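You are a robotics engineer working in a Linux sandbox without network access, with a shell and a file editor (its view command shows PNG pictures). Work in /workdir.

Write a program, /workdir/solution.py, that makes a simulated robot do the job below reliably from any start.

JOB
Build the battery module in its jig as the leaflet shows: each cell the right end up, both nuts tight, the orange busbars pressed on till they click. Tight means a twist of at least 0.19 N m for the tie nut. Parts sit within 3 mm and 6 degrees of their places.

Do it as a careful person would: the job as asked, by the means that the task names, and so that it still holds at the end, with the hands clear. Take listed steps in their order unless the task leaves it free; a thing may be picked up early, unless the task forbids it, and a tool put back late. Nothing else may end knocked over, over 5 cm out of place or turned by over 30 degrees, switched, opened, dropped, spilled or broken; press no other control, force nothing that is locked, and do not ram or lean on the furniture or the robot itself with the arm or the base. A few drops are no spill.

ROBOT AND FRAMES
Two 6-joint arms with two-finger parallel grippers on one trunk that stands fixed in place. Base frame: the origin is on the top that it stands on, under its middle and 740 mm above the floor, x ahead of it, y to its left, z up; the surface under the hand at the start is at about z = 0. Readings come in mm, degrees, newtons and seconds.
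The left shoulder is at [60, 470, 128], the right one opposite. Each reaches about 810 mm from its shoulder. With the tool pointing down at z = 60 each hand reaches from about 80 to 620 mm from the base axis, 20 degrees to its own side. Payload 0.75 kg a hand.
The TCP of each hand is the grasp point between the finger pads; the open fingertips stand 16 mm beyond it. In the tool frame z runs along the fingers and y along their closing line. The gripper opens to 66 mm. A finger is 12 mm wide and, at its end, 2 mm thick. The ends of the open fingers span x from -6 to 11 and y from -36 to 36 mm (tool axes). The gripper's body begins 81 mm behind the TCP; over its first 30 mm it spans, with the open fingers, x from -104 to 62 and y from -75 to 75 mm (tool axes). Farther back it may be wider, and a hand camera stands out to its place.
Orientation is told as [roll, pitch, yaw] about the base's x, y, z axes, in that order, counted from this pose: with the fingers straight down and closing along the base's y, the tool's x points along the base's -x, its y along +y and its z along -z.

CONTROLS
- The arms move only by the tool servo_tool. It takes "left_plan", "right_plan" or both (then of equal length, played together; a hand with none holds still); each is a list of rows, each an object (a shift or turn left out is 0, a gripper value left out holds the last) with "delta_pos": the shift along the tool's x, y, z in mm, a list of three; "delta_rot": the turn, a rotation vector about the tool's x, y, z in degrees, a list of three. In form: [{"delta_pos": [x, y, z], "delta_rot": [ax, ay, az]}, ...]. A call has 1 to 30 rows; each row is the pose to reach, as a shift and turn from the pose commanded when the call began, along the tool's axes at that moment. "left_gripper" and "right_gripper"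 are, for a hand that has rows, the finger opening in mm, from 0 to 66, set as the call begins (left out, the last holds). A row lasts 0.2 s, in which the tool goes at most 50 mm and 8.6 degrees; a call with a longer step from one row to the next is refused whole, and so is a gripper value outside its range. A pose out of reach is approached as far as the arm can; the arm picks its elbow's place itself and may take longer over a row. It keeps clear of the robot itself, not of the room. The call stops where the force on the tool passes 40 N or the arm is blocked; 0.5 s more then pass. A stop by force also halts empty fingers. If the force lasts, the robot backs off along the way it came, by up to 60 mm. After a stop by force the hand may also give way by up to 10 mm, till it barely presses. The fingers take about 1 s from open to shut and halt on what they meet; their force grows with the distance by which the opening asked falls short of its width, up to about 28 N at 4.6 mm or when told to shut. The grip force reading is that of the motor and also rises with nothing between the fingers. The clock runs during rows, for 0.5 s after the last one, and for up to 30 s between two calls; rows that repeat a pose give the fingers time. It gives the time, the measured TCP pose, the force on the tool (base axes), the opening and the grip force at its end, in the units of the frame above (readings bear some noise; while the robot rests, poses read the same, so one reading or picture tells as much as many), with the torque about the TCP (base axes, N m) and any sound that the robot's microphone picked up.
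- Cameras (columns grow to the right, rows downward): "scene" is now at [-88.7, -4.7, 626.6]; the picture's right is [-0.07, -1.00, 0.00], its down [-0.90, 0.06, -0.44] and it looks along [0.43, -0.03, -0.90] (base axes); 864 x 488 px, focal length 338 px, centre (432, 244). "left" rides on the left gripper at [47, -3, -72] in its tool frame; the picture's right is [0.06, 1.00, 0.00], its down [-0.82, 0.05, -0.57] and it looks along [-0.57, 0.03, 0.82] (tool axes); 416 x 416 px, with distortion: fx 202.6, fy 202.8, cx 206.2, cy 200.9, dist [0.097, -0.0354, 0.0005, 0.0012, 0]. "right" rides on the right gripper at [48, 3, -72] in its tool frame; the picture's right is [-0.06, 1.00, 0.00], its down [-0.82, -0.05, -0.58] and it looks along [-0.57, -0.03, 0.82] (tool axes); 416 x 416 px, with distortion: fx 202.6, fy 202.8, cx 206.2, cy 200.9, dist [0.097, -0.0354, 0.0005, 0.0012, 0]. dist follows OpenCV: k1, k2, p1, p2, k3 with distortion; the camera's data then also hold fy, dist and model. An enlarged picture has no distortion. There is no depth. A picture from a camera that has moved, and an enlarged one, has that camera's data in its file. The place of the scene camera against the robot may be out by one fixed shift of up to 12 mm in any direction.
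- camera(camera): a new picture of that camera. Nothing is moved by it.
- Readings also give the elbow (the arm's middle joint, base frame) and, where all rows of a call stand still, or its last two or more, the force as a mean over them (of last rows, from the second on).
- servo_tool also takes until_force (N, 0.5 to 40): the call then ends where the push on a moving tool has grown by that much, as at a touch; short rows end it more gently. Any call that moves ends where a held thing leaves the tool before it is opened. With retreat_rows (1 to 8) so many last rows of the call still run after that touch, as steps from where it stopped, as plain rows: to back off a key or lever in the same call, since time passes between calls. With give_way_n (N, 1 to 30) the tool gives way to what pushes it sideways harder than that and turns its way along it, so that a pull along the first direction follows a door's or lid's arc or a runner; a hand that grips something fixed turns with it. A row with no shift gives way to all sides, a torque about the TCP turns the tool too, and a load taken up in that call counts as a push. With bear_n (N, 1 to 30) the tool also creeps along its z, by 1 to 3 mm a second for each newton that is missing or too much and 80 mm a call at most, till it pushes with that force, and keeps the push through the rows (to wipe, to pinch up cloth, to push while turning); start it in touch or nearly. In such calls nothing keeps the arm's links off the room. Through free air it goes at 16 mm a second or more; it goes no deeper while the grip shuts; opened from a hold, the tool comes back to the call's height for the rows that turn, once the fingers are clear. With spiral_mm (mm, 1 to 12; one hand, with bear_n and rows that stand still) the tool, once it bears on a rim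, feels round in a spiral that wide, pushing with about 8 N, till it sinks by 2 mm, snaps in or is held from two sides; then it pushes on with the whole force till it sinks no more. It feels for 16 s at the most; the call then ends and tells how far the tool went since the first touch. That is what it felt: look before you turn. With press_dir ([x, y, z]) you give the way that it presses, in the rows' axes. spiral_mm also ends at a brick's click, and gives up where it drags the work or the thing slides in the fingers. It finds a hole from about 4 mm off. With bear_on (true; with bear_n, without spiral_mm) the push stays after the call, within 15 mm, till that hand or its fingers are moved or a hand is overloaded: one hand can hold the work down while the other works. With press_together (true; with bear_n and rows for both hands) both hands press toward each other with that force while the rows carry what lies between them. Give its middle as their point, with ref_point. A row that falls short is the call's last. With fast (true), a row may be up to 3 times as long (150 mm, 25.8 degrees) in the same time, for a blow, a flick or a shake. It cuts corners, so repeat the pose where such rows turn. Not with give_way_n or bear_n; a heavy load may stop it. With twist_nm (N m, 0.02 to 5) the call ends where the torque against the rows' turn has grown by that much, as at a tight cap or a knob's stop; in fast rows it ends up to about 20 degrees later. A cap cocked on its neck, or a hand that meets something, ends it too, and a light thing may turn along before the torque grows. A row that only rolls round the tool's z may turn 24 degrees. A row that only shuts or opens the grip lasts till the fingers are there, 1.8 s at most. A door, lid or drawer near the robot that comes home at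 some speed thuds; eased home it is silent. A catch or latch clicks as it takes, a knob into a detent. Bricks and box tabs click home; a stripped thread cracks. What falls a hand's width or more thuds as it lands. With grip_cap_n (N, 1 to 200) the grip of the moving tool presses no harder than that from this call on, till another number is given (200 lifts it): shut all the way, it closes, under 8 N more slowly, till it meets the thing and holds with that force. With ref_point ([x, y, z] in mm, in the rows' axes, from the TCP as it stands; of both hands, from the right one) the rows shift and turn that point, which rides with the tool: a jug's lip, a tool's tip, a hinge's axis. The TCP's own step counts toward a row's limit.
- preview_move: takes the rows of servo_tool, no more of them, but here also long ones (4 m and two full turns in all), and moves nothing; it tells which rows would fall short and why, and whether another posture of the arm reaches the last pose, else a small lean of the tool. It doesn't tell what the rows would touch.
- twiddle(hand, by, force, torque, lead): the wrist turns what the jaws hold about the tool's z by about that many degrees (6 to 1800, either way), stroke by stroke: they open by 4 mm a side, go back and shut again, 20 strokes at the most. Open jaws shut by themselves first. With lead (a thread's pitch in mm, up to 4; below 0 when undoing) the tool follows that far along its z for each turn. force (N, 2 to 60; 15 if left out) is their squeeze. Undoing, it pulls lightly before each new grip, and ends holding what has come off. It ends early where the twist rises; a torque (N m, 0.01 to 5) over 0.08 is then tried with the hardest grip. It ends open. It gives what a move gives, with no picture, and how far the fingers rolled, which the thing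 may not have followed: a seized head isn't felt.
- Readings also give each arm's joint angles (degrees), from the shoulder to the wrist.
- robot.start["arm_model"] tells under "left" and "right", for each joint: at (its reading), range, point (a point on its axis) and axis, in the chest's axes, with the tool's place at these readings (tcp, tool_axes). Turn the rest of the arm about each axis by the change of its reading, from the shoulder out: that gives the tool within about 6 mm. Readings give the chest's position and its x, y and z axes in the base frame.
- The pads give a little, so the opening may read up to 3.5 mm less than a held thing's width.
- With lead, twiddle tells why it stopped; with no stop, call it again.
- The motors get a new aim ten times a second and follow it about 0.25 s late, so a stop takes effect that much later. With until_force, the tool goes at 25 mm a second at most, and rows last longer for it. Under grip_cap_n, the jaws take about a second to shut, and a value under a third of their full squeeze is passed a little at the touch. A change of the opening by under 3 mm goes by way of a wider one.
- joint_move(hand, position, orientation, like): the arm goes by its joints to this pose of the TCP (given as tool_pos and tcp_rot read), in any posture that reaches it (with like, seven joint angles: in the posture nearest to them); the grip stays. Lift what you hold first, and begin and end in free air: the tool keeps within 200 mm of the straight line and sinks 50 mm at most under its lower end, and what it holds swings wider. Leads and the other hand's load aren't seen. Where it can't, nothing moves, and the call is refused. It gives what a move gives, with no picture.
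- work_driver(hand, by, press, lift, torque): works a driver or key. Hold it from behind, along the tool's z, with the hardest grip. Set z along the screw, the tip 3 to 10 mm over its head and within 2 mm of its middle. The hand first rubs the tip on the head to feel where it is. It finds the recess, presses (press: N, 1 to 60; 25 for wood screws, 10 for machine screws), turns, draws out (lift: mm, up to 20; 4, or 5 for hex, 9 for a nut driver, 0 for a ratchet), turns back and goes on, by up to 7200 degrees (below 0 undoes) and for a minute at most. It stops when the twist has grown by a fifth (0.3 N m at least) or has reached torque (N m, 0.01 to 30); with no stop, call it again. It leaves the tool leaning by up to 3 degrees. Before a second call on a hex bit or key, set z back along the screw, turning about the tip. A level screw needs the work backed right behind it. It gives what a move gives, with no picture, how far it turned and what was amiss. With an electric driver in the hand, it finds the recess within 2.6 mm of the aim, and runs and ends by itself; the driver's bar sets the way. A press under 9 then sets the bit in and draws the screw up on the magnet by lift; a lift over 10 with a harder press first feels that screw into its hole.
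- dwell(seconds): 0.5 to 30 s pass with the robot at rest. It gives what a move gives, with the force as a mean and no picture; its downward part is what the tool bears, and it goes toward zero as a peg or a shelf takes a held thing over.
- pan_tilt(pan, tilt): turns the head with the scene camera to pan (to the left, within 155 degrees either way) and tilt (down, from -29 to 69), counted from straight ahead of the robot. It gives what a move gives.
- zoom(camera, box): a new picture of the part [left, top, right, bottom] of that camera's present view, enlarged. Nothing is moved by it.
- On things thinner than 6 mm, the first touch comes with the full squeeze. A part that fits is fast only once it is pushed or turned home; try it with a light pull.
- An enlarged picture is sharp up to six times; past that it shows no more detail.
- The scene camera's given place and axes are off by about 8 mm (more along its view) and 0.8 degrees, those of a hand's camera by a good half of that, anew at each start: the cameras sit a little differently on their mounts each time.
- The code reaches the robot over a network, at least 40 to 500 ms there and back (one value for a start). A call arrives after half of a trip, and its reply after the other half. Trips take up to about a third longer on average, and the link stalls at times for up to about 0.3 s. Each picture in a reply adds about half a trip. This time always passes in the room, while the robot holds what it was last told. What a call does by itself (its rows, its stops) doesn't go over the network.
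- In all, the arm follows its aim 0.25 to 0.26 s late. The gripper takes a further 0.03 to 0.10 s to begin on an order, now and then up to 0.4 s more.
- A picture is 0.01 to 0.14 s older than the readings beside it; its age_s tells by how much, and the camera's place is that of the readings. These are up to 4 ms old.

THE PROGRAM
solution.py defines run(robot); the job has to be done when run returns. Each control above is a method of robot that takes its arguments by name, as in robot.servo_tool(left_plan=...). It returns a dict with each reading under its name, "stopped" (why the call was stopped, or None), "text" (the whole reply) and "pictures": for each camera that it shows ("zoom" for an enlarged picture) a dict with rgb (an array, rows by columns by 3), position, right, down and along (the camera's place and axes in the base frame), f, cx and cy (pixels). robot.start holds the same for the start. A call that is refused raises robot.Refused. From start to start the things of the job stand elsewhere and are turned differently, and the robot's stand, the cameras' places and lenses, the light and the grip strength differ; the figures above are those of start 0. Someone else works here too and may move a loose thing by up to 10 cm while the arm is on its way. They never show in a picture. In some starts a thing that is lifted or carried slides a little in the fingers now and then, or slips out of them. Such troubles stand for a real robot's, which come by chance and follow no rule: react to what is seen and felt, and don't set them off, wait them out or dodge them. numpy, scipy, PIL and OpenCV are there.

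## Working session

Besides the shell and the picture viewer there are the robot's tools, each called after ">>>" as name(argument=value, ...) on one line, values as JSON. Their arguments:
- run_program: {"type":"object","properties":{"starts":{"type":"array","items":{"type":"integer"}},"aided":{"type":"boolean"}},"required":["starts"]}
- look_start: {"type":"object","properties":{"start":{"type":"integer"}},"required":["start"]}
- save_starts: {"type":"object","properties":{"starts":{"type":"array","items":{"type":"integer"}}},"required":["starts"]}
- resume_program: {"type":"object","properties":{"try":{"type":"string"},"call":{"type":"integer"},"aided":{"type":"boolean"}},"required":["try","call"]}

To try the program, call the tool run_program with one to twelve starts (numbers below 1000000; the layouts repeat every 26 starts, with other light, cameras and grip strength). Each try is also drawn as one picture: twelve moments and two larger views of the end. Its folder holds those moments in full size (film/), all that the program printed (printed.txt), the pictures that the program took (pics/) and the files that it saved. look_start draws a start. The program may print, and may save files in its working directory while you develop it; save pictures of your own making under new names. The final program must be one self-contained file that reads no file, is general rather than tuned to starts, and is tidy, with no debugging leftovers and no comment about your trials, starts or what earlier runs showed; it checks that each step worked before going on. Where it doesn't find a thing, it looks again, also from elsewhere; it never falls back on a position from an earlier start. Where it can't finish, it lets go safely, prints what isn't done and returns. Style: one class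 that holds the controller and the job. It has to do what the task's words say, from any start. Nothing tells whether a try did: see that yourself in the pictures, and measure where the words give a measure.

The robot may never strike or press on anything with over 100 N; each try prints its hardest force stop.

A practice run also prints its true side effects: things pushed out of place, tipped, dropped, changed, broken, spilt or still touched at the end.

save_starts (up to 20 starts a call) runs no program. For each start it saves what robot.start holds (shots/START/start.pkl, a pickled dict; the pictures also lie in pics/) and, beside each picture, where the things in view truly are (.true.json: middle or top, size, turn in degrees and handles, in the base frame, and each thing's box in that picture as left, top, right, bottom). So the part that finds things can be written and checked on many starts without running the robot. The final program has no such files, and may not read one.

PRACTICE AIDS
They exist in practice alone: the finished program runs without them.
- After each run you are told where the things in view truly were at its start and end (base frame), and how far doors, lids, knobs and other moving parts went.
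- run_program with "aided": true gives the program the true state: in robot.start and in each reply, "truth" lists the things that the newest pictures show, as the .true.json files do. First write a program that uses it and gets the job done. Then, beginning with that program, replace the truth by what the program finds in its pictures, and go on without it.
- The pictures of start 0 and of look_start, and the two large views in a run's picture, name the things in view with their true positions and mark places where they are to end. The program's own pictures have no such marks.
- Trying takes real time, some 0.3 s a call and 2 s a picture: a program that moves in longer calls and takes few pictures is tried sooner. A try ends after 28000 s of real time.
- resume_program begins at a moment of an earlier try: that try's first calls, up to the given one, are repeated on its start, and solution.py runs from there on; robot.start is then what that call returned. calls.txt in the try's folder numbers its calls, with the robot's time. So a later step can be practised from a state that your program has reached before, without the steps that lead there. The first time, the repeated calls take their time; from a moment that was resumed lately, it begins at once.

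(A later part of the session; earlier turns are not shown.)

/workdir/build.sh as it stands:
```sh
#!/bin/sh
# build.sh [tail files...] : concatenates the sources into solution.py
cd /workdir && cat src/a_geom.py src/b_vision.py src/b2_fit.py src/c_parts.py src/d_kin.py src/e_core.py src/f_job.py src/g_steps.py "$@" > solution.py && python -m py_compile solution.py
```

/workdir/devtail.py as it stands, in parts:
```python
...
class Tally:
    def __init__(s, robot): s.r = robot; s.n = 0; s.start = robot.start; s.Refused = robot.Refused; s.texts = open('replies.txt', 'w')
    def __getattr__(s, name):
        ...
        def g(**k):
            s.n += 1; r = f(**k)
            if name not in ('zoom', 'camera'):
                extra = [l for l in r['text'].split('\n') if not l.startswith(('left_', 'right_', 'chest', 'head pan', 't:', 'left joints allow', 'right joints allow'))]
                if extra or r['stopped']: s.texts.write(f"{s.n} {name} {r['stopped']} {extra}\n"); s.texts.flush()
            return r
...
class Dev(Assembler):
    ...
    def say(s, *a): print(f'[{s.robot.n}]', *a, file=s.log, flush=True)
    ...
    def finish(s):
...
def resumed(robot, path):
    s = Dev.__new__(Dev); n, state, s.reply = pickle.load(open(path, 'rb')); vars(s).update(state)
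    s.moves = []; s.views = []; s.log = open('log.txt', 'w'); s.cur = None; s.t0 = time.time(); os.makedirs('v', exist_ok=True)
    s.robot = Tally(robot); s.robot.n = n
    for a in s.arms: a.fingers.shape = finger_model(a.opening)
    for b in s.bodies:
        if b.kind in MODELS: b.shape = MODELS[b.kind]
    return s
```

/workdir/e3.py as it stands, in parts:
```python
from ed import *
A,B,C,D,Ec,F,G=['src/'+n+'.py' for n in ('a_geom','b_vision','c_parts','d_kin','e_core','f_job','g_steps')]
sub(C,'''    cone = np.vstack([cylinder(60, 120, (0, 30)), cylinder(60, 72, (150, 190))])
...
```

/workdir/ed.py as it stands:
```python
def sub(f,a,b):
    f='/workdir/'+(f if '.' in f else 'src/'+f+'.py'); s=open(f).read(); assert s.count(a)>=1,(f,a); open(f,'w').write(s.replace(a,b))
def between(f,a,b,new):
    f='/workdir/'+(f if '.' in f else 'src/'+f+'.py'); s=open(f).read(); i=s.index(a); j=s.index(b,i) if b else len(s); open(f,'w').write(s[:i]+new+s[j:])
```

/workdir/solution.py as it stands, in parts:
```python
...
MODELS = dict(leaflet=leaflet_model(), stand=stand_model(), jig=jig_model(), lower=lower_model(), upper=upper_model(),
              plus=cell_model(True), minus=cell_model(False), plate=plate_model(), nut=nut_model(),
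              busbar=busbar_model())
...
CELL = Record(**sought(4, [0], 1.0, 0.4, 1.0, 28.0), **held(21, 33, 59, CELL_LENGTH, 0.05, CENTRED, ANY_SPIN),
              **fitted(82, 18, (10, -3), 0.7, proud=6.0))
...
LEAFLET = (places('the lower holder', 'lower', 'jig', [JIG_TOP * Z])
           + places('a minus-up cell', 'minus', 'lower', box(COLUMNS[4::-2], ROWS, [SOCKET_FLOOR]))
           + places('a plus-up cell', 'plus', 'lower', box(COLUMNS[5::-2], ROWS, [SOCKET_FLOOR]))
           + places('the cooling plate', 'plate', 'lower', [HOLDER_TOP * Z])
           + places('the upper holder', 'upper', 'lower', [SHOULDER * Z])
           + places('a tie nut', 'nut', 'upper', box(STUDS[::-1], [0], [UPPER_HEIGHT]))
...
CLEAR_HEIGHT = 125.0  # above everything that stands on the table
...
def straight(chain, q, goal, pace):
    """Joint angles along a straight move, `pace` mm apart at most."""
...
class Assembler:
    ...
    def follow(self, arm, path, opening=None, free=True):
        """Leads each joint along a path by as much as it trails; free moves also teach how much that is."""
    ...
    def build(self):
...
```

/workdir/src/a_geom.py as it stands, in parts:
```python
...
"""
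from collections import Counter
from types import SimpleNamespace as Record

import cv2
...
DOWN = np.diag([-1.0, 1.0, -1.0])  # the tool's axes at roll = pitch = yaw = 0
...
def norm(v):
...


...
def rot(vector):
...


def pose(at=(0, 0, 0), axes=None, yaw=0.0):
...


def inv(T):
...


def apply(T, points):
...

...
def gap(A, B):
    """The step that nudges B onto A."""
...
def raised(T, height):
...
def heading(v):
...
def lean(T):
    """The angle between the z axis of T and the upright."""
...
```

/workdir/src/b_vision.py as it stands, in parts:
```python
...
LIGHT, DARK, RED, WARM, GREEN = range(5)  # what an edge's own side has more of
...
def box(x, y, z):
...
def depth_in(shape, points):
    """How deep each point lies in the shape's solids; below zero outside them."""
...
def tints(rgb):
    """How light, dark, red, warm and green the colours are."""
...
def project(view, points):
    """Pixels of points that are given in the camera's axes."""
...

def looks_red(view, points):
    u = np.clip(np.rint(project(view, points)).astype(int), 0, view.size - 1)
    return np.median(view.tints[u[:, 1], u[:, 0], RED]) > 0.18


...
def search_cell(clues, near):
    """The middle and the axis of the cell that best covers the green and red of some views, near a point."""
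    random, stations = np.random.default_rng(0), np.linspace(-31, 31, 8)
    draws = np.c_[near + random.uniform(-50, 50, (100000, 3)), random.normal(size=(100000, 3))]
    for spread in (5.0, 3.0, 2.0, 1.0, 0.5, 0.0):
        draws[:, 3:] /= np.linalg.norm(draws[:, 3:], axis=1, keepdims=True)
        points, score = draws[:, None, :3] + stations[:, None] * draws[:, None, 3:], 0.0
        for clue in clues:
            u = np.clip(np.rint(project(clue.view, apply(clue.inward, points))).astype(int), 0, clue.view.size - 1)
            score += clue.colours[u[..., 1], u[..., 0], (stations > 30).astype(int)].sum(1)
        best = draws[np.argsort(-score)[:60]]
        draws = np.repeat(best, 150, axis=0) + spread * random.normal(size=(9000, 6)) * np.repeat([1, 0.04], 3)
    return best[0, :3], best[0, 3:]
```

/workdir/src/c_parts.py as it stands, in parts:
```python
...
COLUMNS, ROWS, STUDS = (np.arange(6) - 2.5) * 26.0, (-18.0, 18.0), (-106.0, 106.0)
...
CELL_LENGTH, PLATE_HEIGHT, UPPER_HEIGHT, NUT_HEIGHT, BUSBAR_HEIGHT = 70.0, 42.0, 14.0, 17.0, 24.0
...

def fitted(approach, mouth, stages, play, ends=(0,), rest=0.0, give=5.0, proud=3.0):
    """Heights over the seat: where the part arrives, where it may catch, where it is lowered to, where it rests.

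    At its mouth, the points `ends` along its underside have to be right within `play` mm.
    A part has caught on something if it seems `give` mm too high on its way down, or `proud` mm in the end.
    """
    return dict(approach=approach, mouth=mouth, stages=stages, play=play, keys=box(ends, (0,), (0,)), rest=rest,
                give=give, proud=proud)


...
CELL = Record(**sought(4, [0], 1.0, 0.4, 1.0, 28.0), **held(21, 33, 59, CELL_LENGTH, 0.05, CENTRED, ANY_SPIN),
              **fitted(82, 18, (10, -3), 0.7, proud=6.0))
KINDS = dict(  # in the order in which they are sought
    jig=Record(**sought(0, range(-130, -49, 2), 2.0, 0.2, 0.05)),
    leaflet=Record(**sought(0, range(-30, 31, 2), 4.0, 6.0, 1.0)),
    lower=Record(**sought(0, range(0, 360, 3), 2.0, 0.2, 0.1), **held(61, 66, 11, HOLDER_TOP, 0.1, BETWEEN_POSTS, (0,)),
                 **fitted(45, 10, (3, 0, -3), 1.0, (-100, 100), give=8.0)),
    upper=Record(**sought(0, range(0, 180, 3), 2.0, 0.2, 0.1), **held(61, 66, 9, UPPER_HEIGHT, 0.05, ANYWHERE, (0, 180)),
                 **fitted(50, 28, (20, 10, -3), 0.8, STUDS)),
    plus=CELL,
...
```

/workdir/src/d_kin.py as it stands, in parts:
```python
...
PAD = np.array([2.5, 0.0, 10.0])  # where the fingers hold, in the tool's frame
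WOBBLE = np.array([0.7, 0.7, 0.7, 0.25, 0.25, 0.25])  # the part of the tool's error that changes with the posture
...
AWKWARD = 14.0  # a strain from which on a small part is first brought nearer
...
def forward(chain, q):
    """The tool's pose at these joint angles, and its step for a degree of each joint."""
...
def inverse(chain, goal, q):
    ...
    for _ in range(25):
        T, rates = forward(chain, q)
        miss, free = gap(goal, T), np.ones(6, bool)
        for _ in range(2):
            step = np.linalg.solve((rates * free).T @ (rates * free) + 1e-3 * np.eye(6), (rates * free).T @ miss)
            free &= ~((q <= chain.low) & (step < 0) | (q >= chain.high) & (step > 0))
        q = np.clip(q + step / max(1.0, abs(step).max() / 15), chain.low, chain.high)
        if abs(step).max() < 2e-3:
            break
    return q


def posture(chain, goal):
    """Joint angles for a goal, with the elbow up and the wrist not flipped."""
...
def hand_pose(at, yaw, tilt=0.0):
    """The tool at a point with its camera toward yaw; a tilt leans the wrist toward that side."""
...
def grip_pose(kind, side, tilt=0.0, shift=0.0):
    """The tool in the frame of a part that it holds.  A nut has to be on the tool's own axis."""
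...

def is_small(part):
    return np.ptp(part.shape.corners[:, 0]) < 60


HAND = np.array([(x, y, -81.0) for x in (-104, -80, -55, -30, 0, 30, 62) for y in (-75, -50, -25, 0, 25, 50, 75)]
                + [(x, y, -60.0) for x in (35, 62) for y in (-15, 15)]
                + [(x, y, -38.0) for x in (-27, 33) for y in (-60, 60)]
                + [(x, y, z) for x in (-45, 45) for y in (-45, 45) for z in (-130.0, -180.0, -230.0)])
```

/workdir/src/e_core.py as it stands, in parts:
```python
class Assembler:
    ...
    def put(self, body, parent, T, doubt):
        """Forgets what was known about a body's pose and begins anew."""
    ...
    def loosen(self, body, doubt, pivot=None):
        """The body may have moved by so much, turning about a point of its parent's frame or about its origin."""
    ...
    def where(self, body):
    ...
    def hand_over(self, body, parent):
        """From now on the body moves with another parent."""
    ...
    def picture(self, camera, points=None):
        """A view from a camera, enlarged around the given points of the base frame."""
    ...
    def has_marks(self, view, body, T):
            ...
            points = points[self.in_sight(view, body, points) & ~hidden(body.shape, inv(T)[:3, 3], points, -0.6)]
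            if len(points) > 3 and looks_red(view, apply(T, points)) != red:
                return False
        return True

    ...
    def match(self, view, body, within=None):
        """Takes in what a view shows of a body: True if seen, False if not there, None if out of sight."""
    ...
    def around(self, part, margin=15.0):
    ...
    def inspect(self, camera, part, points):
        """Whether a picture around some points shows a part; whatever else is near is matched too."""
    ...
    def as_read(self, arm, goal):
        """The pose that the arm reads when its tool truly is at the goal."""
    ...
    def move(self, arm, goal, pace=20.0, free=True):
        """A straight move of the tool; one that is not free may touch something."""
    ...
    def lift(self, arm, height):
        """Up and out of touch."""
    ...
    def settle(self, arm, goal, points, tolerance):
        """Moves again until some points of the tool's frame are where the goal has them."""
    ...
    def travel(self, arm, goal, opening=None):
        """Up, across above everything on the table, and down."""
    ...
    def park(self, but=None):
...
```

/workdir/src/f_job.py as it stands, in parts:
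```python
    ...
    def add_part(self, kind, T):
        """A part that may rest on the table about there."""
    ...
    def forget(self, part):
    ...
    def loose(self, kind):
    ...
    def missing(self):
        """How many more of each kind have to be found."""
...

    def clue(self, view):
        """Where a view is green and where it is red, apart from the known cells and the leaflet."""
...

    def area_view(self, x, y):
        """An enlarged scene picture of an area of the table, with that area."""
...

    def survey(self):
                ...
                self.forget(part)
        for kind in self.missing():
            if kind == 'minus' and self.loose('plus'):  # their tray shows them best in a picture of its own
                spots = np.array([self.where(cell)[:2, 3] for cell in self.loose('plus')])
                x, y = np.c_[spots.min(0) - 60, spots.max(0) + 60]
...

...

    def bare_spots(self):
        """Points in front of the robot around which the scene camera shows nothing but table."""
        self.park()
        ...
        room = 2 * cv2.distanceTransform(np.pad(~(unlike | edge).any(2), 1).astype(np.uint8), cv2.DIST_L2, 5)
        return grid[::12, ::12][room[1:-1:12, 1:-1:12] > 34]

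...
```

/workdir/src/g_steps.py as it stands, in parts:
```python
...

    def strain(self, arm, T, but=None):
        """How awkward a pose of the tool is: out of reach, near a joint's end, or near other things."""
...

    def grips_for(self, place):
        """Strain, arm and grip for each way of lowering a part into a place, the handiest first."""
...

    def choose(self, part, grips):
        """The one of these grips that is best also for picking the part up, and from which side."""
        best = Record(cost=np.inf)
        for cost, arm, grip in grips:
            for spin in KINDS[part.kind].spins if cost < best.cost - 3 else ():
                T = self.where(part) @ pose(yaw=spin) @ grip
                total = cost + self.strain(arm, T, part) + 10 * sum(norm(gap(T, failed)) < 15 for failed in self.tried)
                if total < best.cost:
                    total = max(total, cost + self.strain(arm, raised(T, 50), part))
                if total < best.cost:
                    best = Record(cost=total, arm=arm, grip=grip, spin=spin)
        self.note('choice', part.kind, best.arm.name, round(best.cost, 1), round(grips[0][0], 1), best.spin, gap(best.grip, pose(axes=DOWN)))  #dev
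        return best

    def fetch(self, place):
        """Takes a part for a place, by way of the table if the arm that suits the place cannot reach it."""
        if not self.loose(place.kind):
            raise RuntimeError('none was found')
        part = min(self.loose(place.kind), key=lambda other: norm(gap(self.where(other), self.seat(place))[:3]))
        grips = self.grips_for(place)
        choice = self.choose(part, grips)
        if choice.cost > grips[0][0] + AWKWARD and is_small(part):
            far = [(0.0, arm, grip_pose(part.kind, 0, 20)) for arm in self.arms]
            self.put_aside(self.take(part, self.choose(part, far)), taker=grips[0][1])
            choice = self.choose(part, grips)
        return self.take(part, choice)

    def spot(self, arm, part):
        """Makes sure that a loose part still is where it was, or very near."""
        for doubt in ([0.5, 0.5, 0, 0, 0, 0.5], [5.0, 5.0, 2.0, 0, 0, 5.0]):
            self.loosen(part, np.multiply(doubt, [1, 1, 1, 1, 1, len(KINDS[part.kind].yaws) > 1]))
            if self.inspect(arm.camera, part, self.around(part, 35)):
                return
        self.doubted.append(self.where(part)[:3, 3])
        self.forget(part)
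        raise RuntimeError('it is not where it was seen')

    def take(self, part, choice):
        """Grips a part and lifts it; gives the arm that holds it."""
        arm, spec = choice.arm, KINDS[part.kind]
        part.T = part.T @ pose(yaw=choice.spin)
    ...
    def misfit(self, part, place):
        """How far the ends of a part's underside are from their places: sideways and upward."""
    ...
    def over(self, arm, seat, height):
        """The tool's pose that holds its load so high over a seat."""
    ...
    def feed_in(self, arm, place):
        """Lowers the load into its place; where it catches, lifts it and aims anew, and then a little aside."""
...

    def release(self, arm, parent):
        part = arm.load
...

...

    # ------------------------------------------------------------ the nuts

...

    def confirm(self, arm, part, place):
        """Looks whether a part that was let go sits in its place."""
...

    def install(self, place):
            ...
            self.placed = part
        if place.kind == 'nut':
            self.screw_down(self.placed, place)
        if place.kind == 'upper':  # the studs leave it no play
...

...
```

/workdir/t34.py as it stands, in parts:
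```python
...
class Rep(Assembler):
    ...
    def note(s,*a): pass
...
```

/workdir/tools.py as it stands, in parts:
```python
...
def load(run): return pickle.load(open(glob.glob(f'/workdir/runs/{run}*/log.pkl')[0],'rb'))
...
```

View /workdir/pics/m.png

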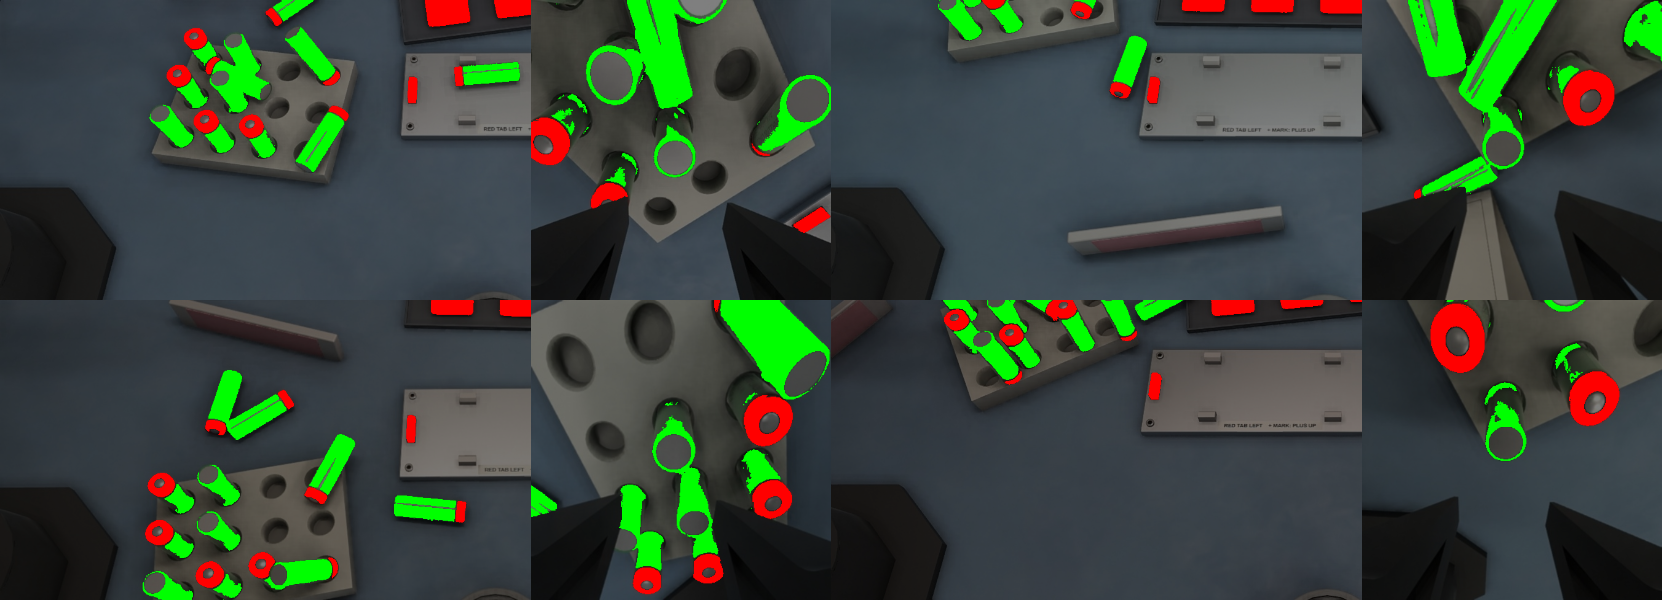

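```bash
cd /workdir; python - <<'E'
from ed import *
between('f_job','    def clue(self, view):','    def area_view(self, x, y):','''    def clue(self, view, spot):
        """Where a view of a spot is green and where it is red, apart from the known cells and the leaflet."""
        inward, unknown = inv(self.where(view.camera)), np.ones(view.size[::-1], np.uint8)
        for part in self.parts:
            corners = apply(inward @ self.where(part), part.shape.corners)
            if part.kind in ('minus', 'plus', 'leaflet') and corners[:, 2].min() > 20:
                cv2.fillConvexPoly(unknown, cv2.convexHull(project(view, corners).astype(np.int32)), 0)
        masks = np.dstack([(view.tints[..., GREEN] > 0.3) & (view.tints[..., RED] < 0), view.tints[..., RED] > 0.4])
        blur = 4.0 * view.f / apply(inward, spot)[2]
        return Record(view=view, inward=inward,
                      colours=cv2.GaussianBlur(np.float32((masks - 0.3) * unknown[..., None]), (0, 0), blur))

    def find_stray(self, kinds, views):
        """Adds a cell that has got away, however it lies: where the most green is that no known cell explains."""
        best = Record(green=0.15)
        for view, (x, y) in views:
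            grid = box(np.arange(*x, 4.0), np.arange(*y, 4.0), [30.0])
            clue = self.clue(view, grid.mean(0))
            green = pixels_at(view, clue.colours[..., 0], apply(clue.inward, grid))
            if green.max() > best.green:
                best = Record(green=green.max(), spot=grid[green.argmax()], clue=clue)
        if best.green == 0.15:
            return
        clues = [best.clue]
        for arm in self.look_round(best.spot):
            view = self.picture(arm.camera, best.spot + box(*[(-80, 80)] * 3))
            for part in self.parts:
                self.match(view, part)
            clues.append(self.clue(view, best.spot))
        middle, axis = search_cell(clues, best.spot)
        kind = max(kinds, key=lambda kind: 0.7 - axis[2] if kind == 'minus' else axis[2])
        axis = axis if kind == 'plus' else -axis
        level = np.cross(axis, Z) / norm(np.cross(axis, Z))
        part = self.add_part(kind, pose(middle - axis * CELL_LENGTH / 2, np.c_[np.cross(level, axis), level, axis]))
        part.floor, part.fallen = -99.0, True
        self.put(part, None, part.T, np.zeros(6))
        self.loosen(part, [2, 2, 2, 4, 4, 4], middle)
        self.note('stray', kind, round(best.green, 2), middle, axis)  #dev
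        if not self.match(view, part):
            self.forget(part)
        self.park()

    def look_round(self, spot):
        """Brings a hand's camera to three sides of a spot in turn, and gives its arm each time."""
        def viewpoint(arm, turn):
            yaw = heading(arm.chain.points[0] - spot) + turn
            return hand_pose(apply(pose(spot, yaw=yaw), (70, 0, 140)), yaw)
        arm = min(self.arms, key=lambda arm: self.strain(arm, viewpoint(arm, 0)))
        for turn in (70, -70, 0):
            self.park(but=arm)
            self.travel(arm, viewpoint(arm, turn), 66)
            yield arm

''')
sub('f_job','''        for kind in self.missing():
            if kind == 'minus' and self.loose('plus'):''','''        for _ in range(2):
            short = Counter(self.missing()) & Counter(minus=9, plus=9)
            if 0 < sum(short.values()) <= 2:
                self.find_stray(short, views)
        for kind in self.missing():
            if kind == 'minus' and self.loose('plus'):''')
sub('f_job','''            if kind == 'minus' and self.loose('plus'):  # their tray shows them best in a picture of its own
                spots''','''            if kind == 'minus' and self.loose('plus'):  # their tray shows them best in a picture of its own
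                spots''')
sub('b_vision','''def looks_red(view, points):
    u = np.clip(np.rint(project(view, points)).astype(int), 0, view.size - 1)
    return np.median(view.tints[u[:, 1], u[:, 0], RED]) > 0.18''','''def pixels_at(view, layer, points):
    """What a layer of a view holds at some points in the camera's axes."""
    u = np.clip(np.rint(project(view, points)).astype(int), 0, view.size - 1)
    return layer[u[..., 1], u[..., 0]]''')
sub('b_vision','''            u = np.clip(np.rint(project(clue.view, apply(clue.inward, points))).astype(int), 0, clue.view.size - 1)
            score += clue.colours[u[..., 1], u[..., 0], (stations > 30).astype(int)].sum(1)
''','''            colours = pixels_at(clue.view, clue.colours, apply(clue.inward, points))
            score += colours[:, :-1, 0].sum(1) + 2 * colours[:, -1, 1]
''')
sub('e_core','''            if len(points) > 3 and looks_red(view, apply(T, points)) != red:''','''            if len(points) > 3 and (np.median(pixels_at(view, view.tints[..., RED], apply(T, points))) > 0.18) != red:''')

# ---- taking
between('g_steps','    def strain(self','    def grips_for(','''    def strain(self, arm, T, part=None):
        """How awkward a pose of the tool is: out of reach, near a joint's end, or near the table or other things.

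        If the hand is to take a part, its open fingers need room too.
        """
        chain, inner = self.as_read(arm, T)
        q = posture(chain, inner)
        miss = norm(gap(inner, forward(chain, q)[0]))
        room = np.minimum(q - chain.low, chain.high - q)
        cost = 200 * miss + np.maximum(8 - room, 0).sum() + 0.5 * max(0.0, 52 - q[2]) + 0.02 * abs(q[5])
        fingers = finger_points(KINDS[part.kind].opening) if part else np.zeros((0, 3))
        points, margins = apply(T, np.vstack([HAND, fingers])), np.repeat([20.0, 4.0], [len(HAND), len(fingers)])
        depths = [20 - points[:len(HAND), 2].min()]
        for thing in self.parts + [self.stand]:
            if thing is not arm.load and thing is not part:
                depths.append((margins + depth_in(thing.shape, apply(inv(self.where(thing)), points))).max())
        return cost + np.square(np.maximum(depths, 0)).sum() / 10

''')
between('g_steps','    def choose(self','    def spot(','''    def choose(self, part, grips):
        """The one of these grips that is best also for picking the part up, and from which side."""
        best = Record(cost=np.inf)
        for cost, arm, grip in grips:
            for spin in KINDS[part.kind].spins:
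                T = self.where(part) @ pose(yaw=spin) @ grip
                total = cost + 10 * sum(norm(gap(T, failed)) < 15 for failed in self.tried)
                total += 300 * max(0.0, abs(T[2, 1]) - 0.1) + 5 * max(0.0, 135 - lean(T))  # it has to come from above
                if total < best.cost - 1.5:
                    total += max(self.strain(arm, raised(T, height), part) for height in (0, 50))
                    if total < best.cost:
                        best = Record(cost=total, arm=arm, grip=grip, spin=spin)
        self.note('choice', part.kind, best.arm.name, round(best.cost, 1), round(grips[0][0], 1), best.spin, gap(best.grip, pose(axes=DOWN)))  #dev
        return best

    def fetch(self, place):
        """Takes a part for a place, by way of the table if the arm that suits the place cannot reach it."""
        grips = self.grips_for(place)
        for part in self.loose(place.kind):
            self.put_right(part, grips[0][1])
        standing = [part for part in self.loose(place.kind) if not part.fallen]
        if not standing:
            raise RuntimeError('none was found standing')
        part = min(standing, key=lambda other: norm(gap(self.where(other), self.seat(place))[:3]))
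        choice = self.choose(part, grips)
        if choice.cost > grips[0][0] + AWKWARD and is_small(part):
            far = [(0.0, arm, grip_pose(part.kind, 0, 20)) for arm in self.arms]
            self.put_aside(self.take(part, self.choose(part, far)), taker=grips[0][1])
            choice = self.choose(part, grips)
        return self.take(part, choice)

    def put_right(self, part, taker):
        """Stands a fallen cell up, if need be after laying it down in a handier way; it may wait for more room."""
        grips = [(cost, arm, grip) for cost, grip in RIGHTING for arm in self.arms]
        for _ in range(3):
            if part.fallen:
                choice = self.choose(part, grips)
                if choice.cost > AWKWARD and not all(other.fallen for other in self.loose(part.kind)):
                    return
                self.put_aside(self.take(part, choice), taker)

''')
sub('g_steps','''        for doubt in ([0.5, 0.5, 0, 0, 0, 0.5], [5.0, 5.0, 2.0, 0, 0, 5.0]):
            self.loosen(part, np.multiply(doubt, [1, 1, 1, 1, 1, len(KINDS[part.kind].yaws) > 1]))''','''        for doubt in ([0.5, 0.5, 0, 0, 0, 0.5], [5.0, 5.0, 2.0, 1.5, 1.5, 5.0]):
            self.loosen(part, np.multiply(doubt, [1, 1, 1, 1, 1, part.fallen or len(KINDS[part.kind].yaws) > 1]))''')
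between('g_steps','    def release(self','    # ------------------------------------------------------------ the nuts','''    def release(self, arm, parent, play):
        """Opens the fingers by so much; from now on the load rests on the parent."""
        part = arm.load
        self.hand_over(part, parent)
        self.grip(arm, min(66.0, KINDS[part.kind].width + play))
        self.loosen(part, [1.0, 1.0, 1.5, 1.0, 1.0, 1.0])
        self.loosen(arm.tool, 0.5 * WOBBLE)
        arm.load = None

    def put_aside(self, arm, taker=None):
        """Sets the load on the table: a big part where it lay, a small one where the taker can reach it.

        A cell that is held across its axis is laid down.
        """
        part, lying = arm.load, lean(arm.load.grip) < 98

        def toward(other, spot):
            return heading(other.chain.points[0] - spot)

        def cost(seat):
            taking = taker and self.strain(taker, hand_pose(seat[:3, 3] + 30 * Z, toward(taker, seat[:3, 3])))
            return self.strain(arm, self.over(arm, seat, 0)) + (taking or 0.0)
        if not is_small(part):
            seats = [part.home, part.home @ pose(yaw=180)]
        elif lying:
            seats = [pose(spot, yaw=toward(arm, spot) + turn) @ LYING
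                     for spot in self.bare_spots(55) for turn in (-100, 100)]
        else:
            seats = [pose(spot, yaw=toward(arm, spot) - heading(part.T[0, :3])) for spot in self.bare_spots(34)]
        if not seats:
            raise RuntimeError('there is no room on the table')
        seat = min(seats, key=cost)
        self.note('aside', seat[:3, 3], cost(seat), len(seats), lying)  #dev
        self.travel(arm, self.over(arm, seat, 25))
        self.match(self.picture(arm.camera, self.around(part)), part)
        self.settle(arm, self.over(arm, seat, 25), [part.T[:3, 3]], 2.0)
        self.move(arm, self.over(arm, seat, -4), 5.0, free=False)
        self.release(arm, None, 14)
        self.put(part, None, pose(part.T[:3, 3] * (1, 1, 0) + seat[2, 3] * Z, seat[:3, :3]), [3, 3, 0.2, 0.2, 0.2, 2])
        part.fallen = lying
        self.lift(arm, 45)

''')
sub('f_job','''    def bare_spots(self):
        """Points in front of the robot around which the scene camera shows nothing but table."""''','''    def bare_spots(self, radius):
        """Points in front of the robot around which the scene camera shows nothing but table."""''')
sub('f_job',"room[1:-1:12, 1:-1:12] > 34]","room[1:-1:12, 1:-1:12] > radius]")
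between('g_steps','    def confirm(self','''        if place.kind == 'nut':
            self.screw_down''','''    def confirm(self, place):
        """Looks whether the part that was let go sits in its place; in doubt, looks again from other sides."""
        part, spec, seen = self.placed, KINDS[place.kind], False
        for arm in chain([arm for arm in self.arms if not arm.parked], self.look_round(self.seat(place)[:3, 3])):
            shown = self.inspect(arm.camera, part, self.around(part, 40))
            if not (shown and is_small(part)):
                self.park()
                shown = self.inspect(self.head, part, self.around(self.built['jig'], 40)) or shown
            sideways, upward = self.misfit(part, place)
            self.note('verified', shown, place.kind, gap(part.T, place.seat), round(sideways, 1), round(upward, 1))  #dev
            if shown and sideways < 6 and upward < spec.rest + spec.proud and lean(part.T) < 8:
                return
            seen = seen or shown
            self.loosen(part, np.full(6, 3.0))
        self.placed = None
        if not seen:
            self.forget(part)
            raise RuntimeError('it is not seen in its place')
        self.hand_over(part, None)
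        raise RuntimeError('it does not sit in its place')

    def install(self, place):
        """One try at a step of the leaflet; a part that an earlier try has put in its place stays there."""
        if not self.placed:
            arm, self.clicked = self.fetch(place), False
            self.feed_in(arm, place)
            self.placed = part = arm.load
            self.release(arm, self.built[place.on], 4 if place.kind == 'plate' else 6)
            if place.kind == 'plate':  # it drops the last bit, since the fingers do not fit between the cells
                part.T = raised(part.T, -self.misfit(part, place)[1])
            self.lift(arm, 45)
        self.confirm(place)
''')
sub('a_geom','from collections import Counter\n','from collections import Counter\nfrom itertools import chain\n')
sub('c_parts',"**fitted(50, 28, (20, 10, -3), 0.8, STUDS))","**fitted(50, 28, (22, 10, -3), 0.8, STUDS, proud=5.0))")
sub('c_parts',"fitted(82, 18, (10, -3), 0.7, proud=6.0)","fitted(82, 18, (10, -3), 0.7, proud=8.0)")
sub('c_parts',"give=5.0, proud=3.0):","give=5.0, proud=4.0):")
s=open('/workdir/src/d_kin.py').read()
s=s.rstrip('\n')+'''
# A fallen cell has its x axis upward.  The more the hand leans along it, the easier it is stood up; as (cost, grip).
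RIGHTING = [(cost, pose(yaw=180 * (tilt < 0)) @ hand_pose((np.sign(tilt), 0, pad), 0, tilt) @ pose(-PAD))
            for cost, tilt, pad in ((0, 10, 59), (0, 35, 59), (0, 58, 59), (1, 70, 59), (3, 78, 59), (2, 58, 45),
                                    (9, 90, 35), (9, -90, 35), (10, 90, 55), (10, -90, 55), (10, 90, 15), (10, -90, 15),
                                    (12, 140, 12))]
LYING = pose((CELL_LENGTH / 2, 0, 10.5), rot(-90 * Y))
'''
s=s.replace('''def is_small(part):''','''def finger_points(opening):
    """Points on the backs of the two fingers, in the tool's frame."""
    return np.array([(3 + x * (5 + 0.28 * back), side * (opening / 2 + 1.8 + 0.42 * back), 16 - back)
                     for side in (-1, 1) for x in (-1, 0, 1) for back in range(0, 53, 13)], float)


def is_small(part):''')
open('/workdir/src/d_kin.py','w').write(s)
E
grep -n "chain" src/*.py | grep -v "arm.chain\|other.chain" | head -50
```

```text
src/a_geom.py:8:from itertools import chain
src/d_kin.py:20:def make_chain(description, chest, lean_back):
src/d_kin.py:31:def forward(chain, q):
src/d_kin.py:34:    for point, axis, angle in zip(chain.points, chain.axes, q - chain.rest):
src/d_kin.py:39:    T = T @ chain.tool
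src/d_kin.py:43:def lag_terms(chain, q, ways, mass):
src/d_kin.py:45:    T, rates = forward(chain, q)
src/d_kin.py:51:def inverse(chain, goal, q):
src/d_kin.py:54:        T, rates = forward(chain, q)
src/d_kin.py:58:            free &= ~((q <= chain.low) & (step < 0) | (q >= chain.high) & (step > 0))
src/d_kin.py:59:        q = np.clip(q + step / max(1.0, abs(step).max() / 15), chain.low, chain.high)
src/d_kin.py:65:def posture(chain, goal):
src/d_kin.py:68:    now, wanted = (heading(apply(T, -200 * Z) - chain.points[0]) for T in (forward(chain, q)[0], goal))
src/d_kin.py:69:    q[0] = wrap(wanted - now) * chain.axes[0, 2]
src/d_kin.py:70:    T, rates = forward(chain, q)
src/d_kin.py:72:    return inverse(chain, goal, np.clip(q, chain.low, chain.high))
src/d_kin.py:75:def straight(chain, q, goal, pace):
src/d_kin.py:77:    start = forward(chain, q)[0]
src/d_kin.py:81:        path.append(inverse(chain, nudge(start, share * step), path[-1]))
src/d_kin.py:85:def swing(chain, start, end, underside):
src/d_kin.py:89:    A, B = forward(chain, start)[0], forward(chain, end)[0]
src/d_kin.py:94:        T = forward(chain, q)[0]
src/d_kin.py:95:        path.append(inverse(chain, raised(T, (1 - share) * lowest(A) + share * lowest(B) - lowest(T)), q))
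src/d_kin.py:99:def within_steps(chain, aims):
src/d_kin.py:101:    poses = [forward(chain, aims[0])[0]]
src/d_kin.py:103:        step = gap(forward(chain, after)[0], poses[-1])
src/d_kin.py:105:        poses += [forward(chain, before + (after - before) * k / count)[0] for k in range(1, count + 1)]
src/e_core.py:32:        chain = make_chain(start['arm_model'][name], start['chest position'], LEAN_BACK if side > 0 else 60.0)
src/e_core.py:33:        arm = Record(name=name, side=side, chain=chain, q=chain.rest, aim=chain.rest, load=None, opening=None,
src/e_core.py:36:        arm.sense = np.sign(chain.axes[5] @ chain.tool[:3, 2])  # of the last joint, about the tool's z
src/e_core.py:205:        return chain, inner
src/e_core.py:271:        chain, inner = self.as_read(arm, goal)
src/e_core.py:272:        self.follow(arm, straight(chain, arm.q, inner, pace), free=free)
src/e_core.py:290:        chain, inner = self.as_read(arm, goal)
src/e_core.py:296:        up = straight(chain, arm.q, above(forward(chain, arm.q)[0]), 25.0)
src/e_core.py:297:        over = posture(chain, above(inner))
src/e_core.py:298:        self.follow(arm, up + swing(chain, up[-1], over, points) + straight(chain, over, inner, 20.0), opening)
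src/g_steps.py:9:        chain, inner = self.as_read(arm, T)
src/g_steps.py:10:        q = posture(chain, inner)
src/g_steps.py:11:        miss = norm(gap(inner, forward(chain, q)[0]))
src/g_steps.py:12:        room = np.minimum(q - chain.low, chain.high - q)
src/g_steps.py:313:        for arm in chain([arm for arm in self.arms if not arm.parked], self.look_round(self.seat(place)[:3, 3])):
```

```bash
cd /workdir; python - <<'E'
from ed import *
sub('a_geom','from collections import Counter\nfrom itertools import chain\n','import itertools\nfrom collections import Counter\n')
sub('g_steps','''        for arm in chain([arm for arm in self.arms if not arm.parked], self.look_round(self.seat(place)[:3, 3])):''','''        nearby = [arm for arm in self.arms if not arm.parked]
        for arm in itertools.chain(nearby, self.look_round(self.seat(place)[:3, 3])):''')
sub('f_job','''            short = Counter(self.missing()) & Counter(minus=9, plus=9)
            if 0 < sum(short.values()) <= 2:
                self.find_stray(short, views)''','''            short = [kind for kind in Counter(self.missing()).elements() if KINDS[kind] is CELL]
            if 0 < len(short) <= 2:
                self.find_stray(short, views)''')
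sub('devtail.py','''            s.n += 1; r = f(**k)
''','''            s.n += 1; r = f(**k)
            if 'truth' in r: s.truth = r['truth']['things'] if isinstance(r['truth'], dict) else r['truth']
''')
sub('devtail.py',"s.r = robot; s.n = 0;","s.r = robot; s.truth = None; s.n = 0;")
sub('devtail.py','''        if b.kind in MODELS: b.shape = MODELS[b.kind]
''','''        if b.kind in MODELS: b.shape = MODELS[b.kind]
        vars(b).setdefault('fallen', False)
''')
E
cat > x8.py <<'E'
class Dropper(Dev):
    def feed_in(s, arm, place):
        k = len(LEAFLET) - len(s.todo)
        if k in s.drops:
            s.drops.remove(k)
            goal = s.over(arm, s.seat(place), KINDS[place.kind].approach); T = s.where(arm.tool)
            low = apply(T, apply(arm.load.T, arm.load.shape.corners))[:, 2].min()
            way = (goal[:3, 3] - T[:3, 3]) * (1, 1, 0); extra = s.rng.uniform(3, 60)
            s.follow(arm, straight(*s.as_read(arm, raised(T, CLEAR_HEIGHT - low))[:1], arm.q, s.as_read(arm, pose(way / norm(way) * extra) @ raised(T, CLEAR_HEIGHT - low))[1], 25.0), free=False)
            s.grip(arm, 30); s.grip(arm, 0); s.say('** DROP', k, round(extra))
            raise RuntimeError('dropped on purpose')
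        super().feed_in(arm, place)
    def note(s, *a):
        super().note(*a)
        if a[0] == 'stray' and s.robot.truth:
            t = min((t for t in s.robot.truth if 'module cell' in t['name']), key=lambda t: norm(a[3] - t['centre']))
            s.say('** truth', t['centre'], t['yaw'], t['tilt'])
def run(robot):
    s = Dropper(robot); s.rng = np.random.default_rng(int(robot.start['left_tool_pos'][0] * 10)); s.drops = [1, 4, 7, 10]
    checkpoint = s.checkpoint
    def cp(name):
        checkpoint(name)
        if name == '13': s.todo.clear()
    s.__dict__['_cp'] = None
    Dropper.checkpoint = lambda self, name: (Dev.checkpoint(self, name), self.todo.clear() if name == '13' else None)
    try:
        s.build()
    finally:
        s.finish()
E
python - <<'E'
import re
s=open('/workdir/x8.py').read()
i=s.index('    checkpoint = s.checkpoint'); j=s.index('    Dropper.checkpoint')
open('/workdir/x8.py','w').write(s[:i]+s[j:])
E
./build.sh devtail.py x8.py; cat > t41.py <<'E'
import pickle, numpy as np, time
from solution import *
n, state, reply = pickle.load(open('runs/041_start64/cp_1.pkl','rb'))
s = Dev.__new__(Dev); vars(s).update(state); s.note=lambda *a: print(*a)
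for b in s.bodies:
    if b.kind in MODELS: b.shape = MODELS[b.kind]
    b.fallen=False
t=time.time(); g=s.grips_for(s.todo[0]); p=s.loose('minus')[0]; s.choose(p,g); print(time.time()-t)
grips = [(cost, arm, grip) for cost, grip in RIGHTING for arm in s.arms]
for at,yaw in (((330,150,0),0),((330,150,0),90),((330,150,0),200),((330,150,0),290),((227,230,24),80),((227,230,24),260),((200,226,24),170)):
    p.T=pose(at,yaw=yaw)@LYING; t=time.time(); c=s.choose(p,grips); print('   ',round(180-lean(c.grip)), (c.grip@pose(PAD))[:3,3].round(), round(time.time()-t,1))
E
python t41.py
```

```text
choice minus left 6.7 0.6 100 [  0.01  -0.    69.31  -0.   -14.    -0.  ]
1.2722258567810059
choice minus left 11.1 0 0 [11.  -0.  12.5  0.  90.  -0. ]
    90 [ 1. -0. 15.] 1.2
choice minus left 16.8 0 0 [ 10.26  -0.    63.52 113.28  -0.   139.89]
    78 [ 1.  0. 59.] 1.0
choice minus left 2.2 0 0 [  9.54  -0.    64.77 103.24  -0.   147.45]
    70 [ 1.  0. 59.] 0.5
choice minus left 25.4 0 0 [ 11.    -0.    17.5  127.28  -0.   127.28]
    90 [ 1.  0. 15.] 1.0
choice minus left 33.1 0 0 [ 11.    -0.    37.5  127.28  -0.   127.28]
    90 [ 1.  0. 35.] 0.6
choice minus left 32.1 0 0 [ 10.26  -0.    63.52 113.28  -0.   139.89]
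    78 [ 1.  0. 59.] 0.7
choice minus left 25.0 0 0 [  9.54  -0.    64.77 103.24  -0.   147.45]
    70 [ 1.  0. 59.] 0.6
```

```bash
cd /workdir; grep choice runs/041_start64/log.txt | head -8 | cut -c1-120
```

```text
[38] ** choice lower right 2.8 0.5 0 [ -0.37   0.    21.3   18.82  -0.   179.01]
[69] ** choice minus left 4.8 0.6 340 [  0.01  -0.    69.31  -0.   -14.    -0.  ]
[93] ** choice minus left 7.7 0.7 340 [ -1.07   0.    69.25  -0.   -20.    -0.  ]
[120] ** choice minus left 2.6 0.5 200 [ 1.08 -0.   69.25 -0.   -8.   -0.  ]
[144] ** choice minus left 3.6 0.5 80 [ 1.08 -0.   69.25 -0.   -8.   -0.  ]
[170] ** choice minus left 6.7 0.5 160 [  0.01  -0.    69.31  -0.   -14.    -0.  ]
[193] ** choice minus left 15.6 0.6 80 [ -2.14   0.    69.08  -0.   -26.    -0.  ]
[193] ** choice minus left 9.6 0.0 260 [  1.07  -0.    69.25  31.26  -0.   177.27]
```

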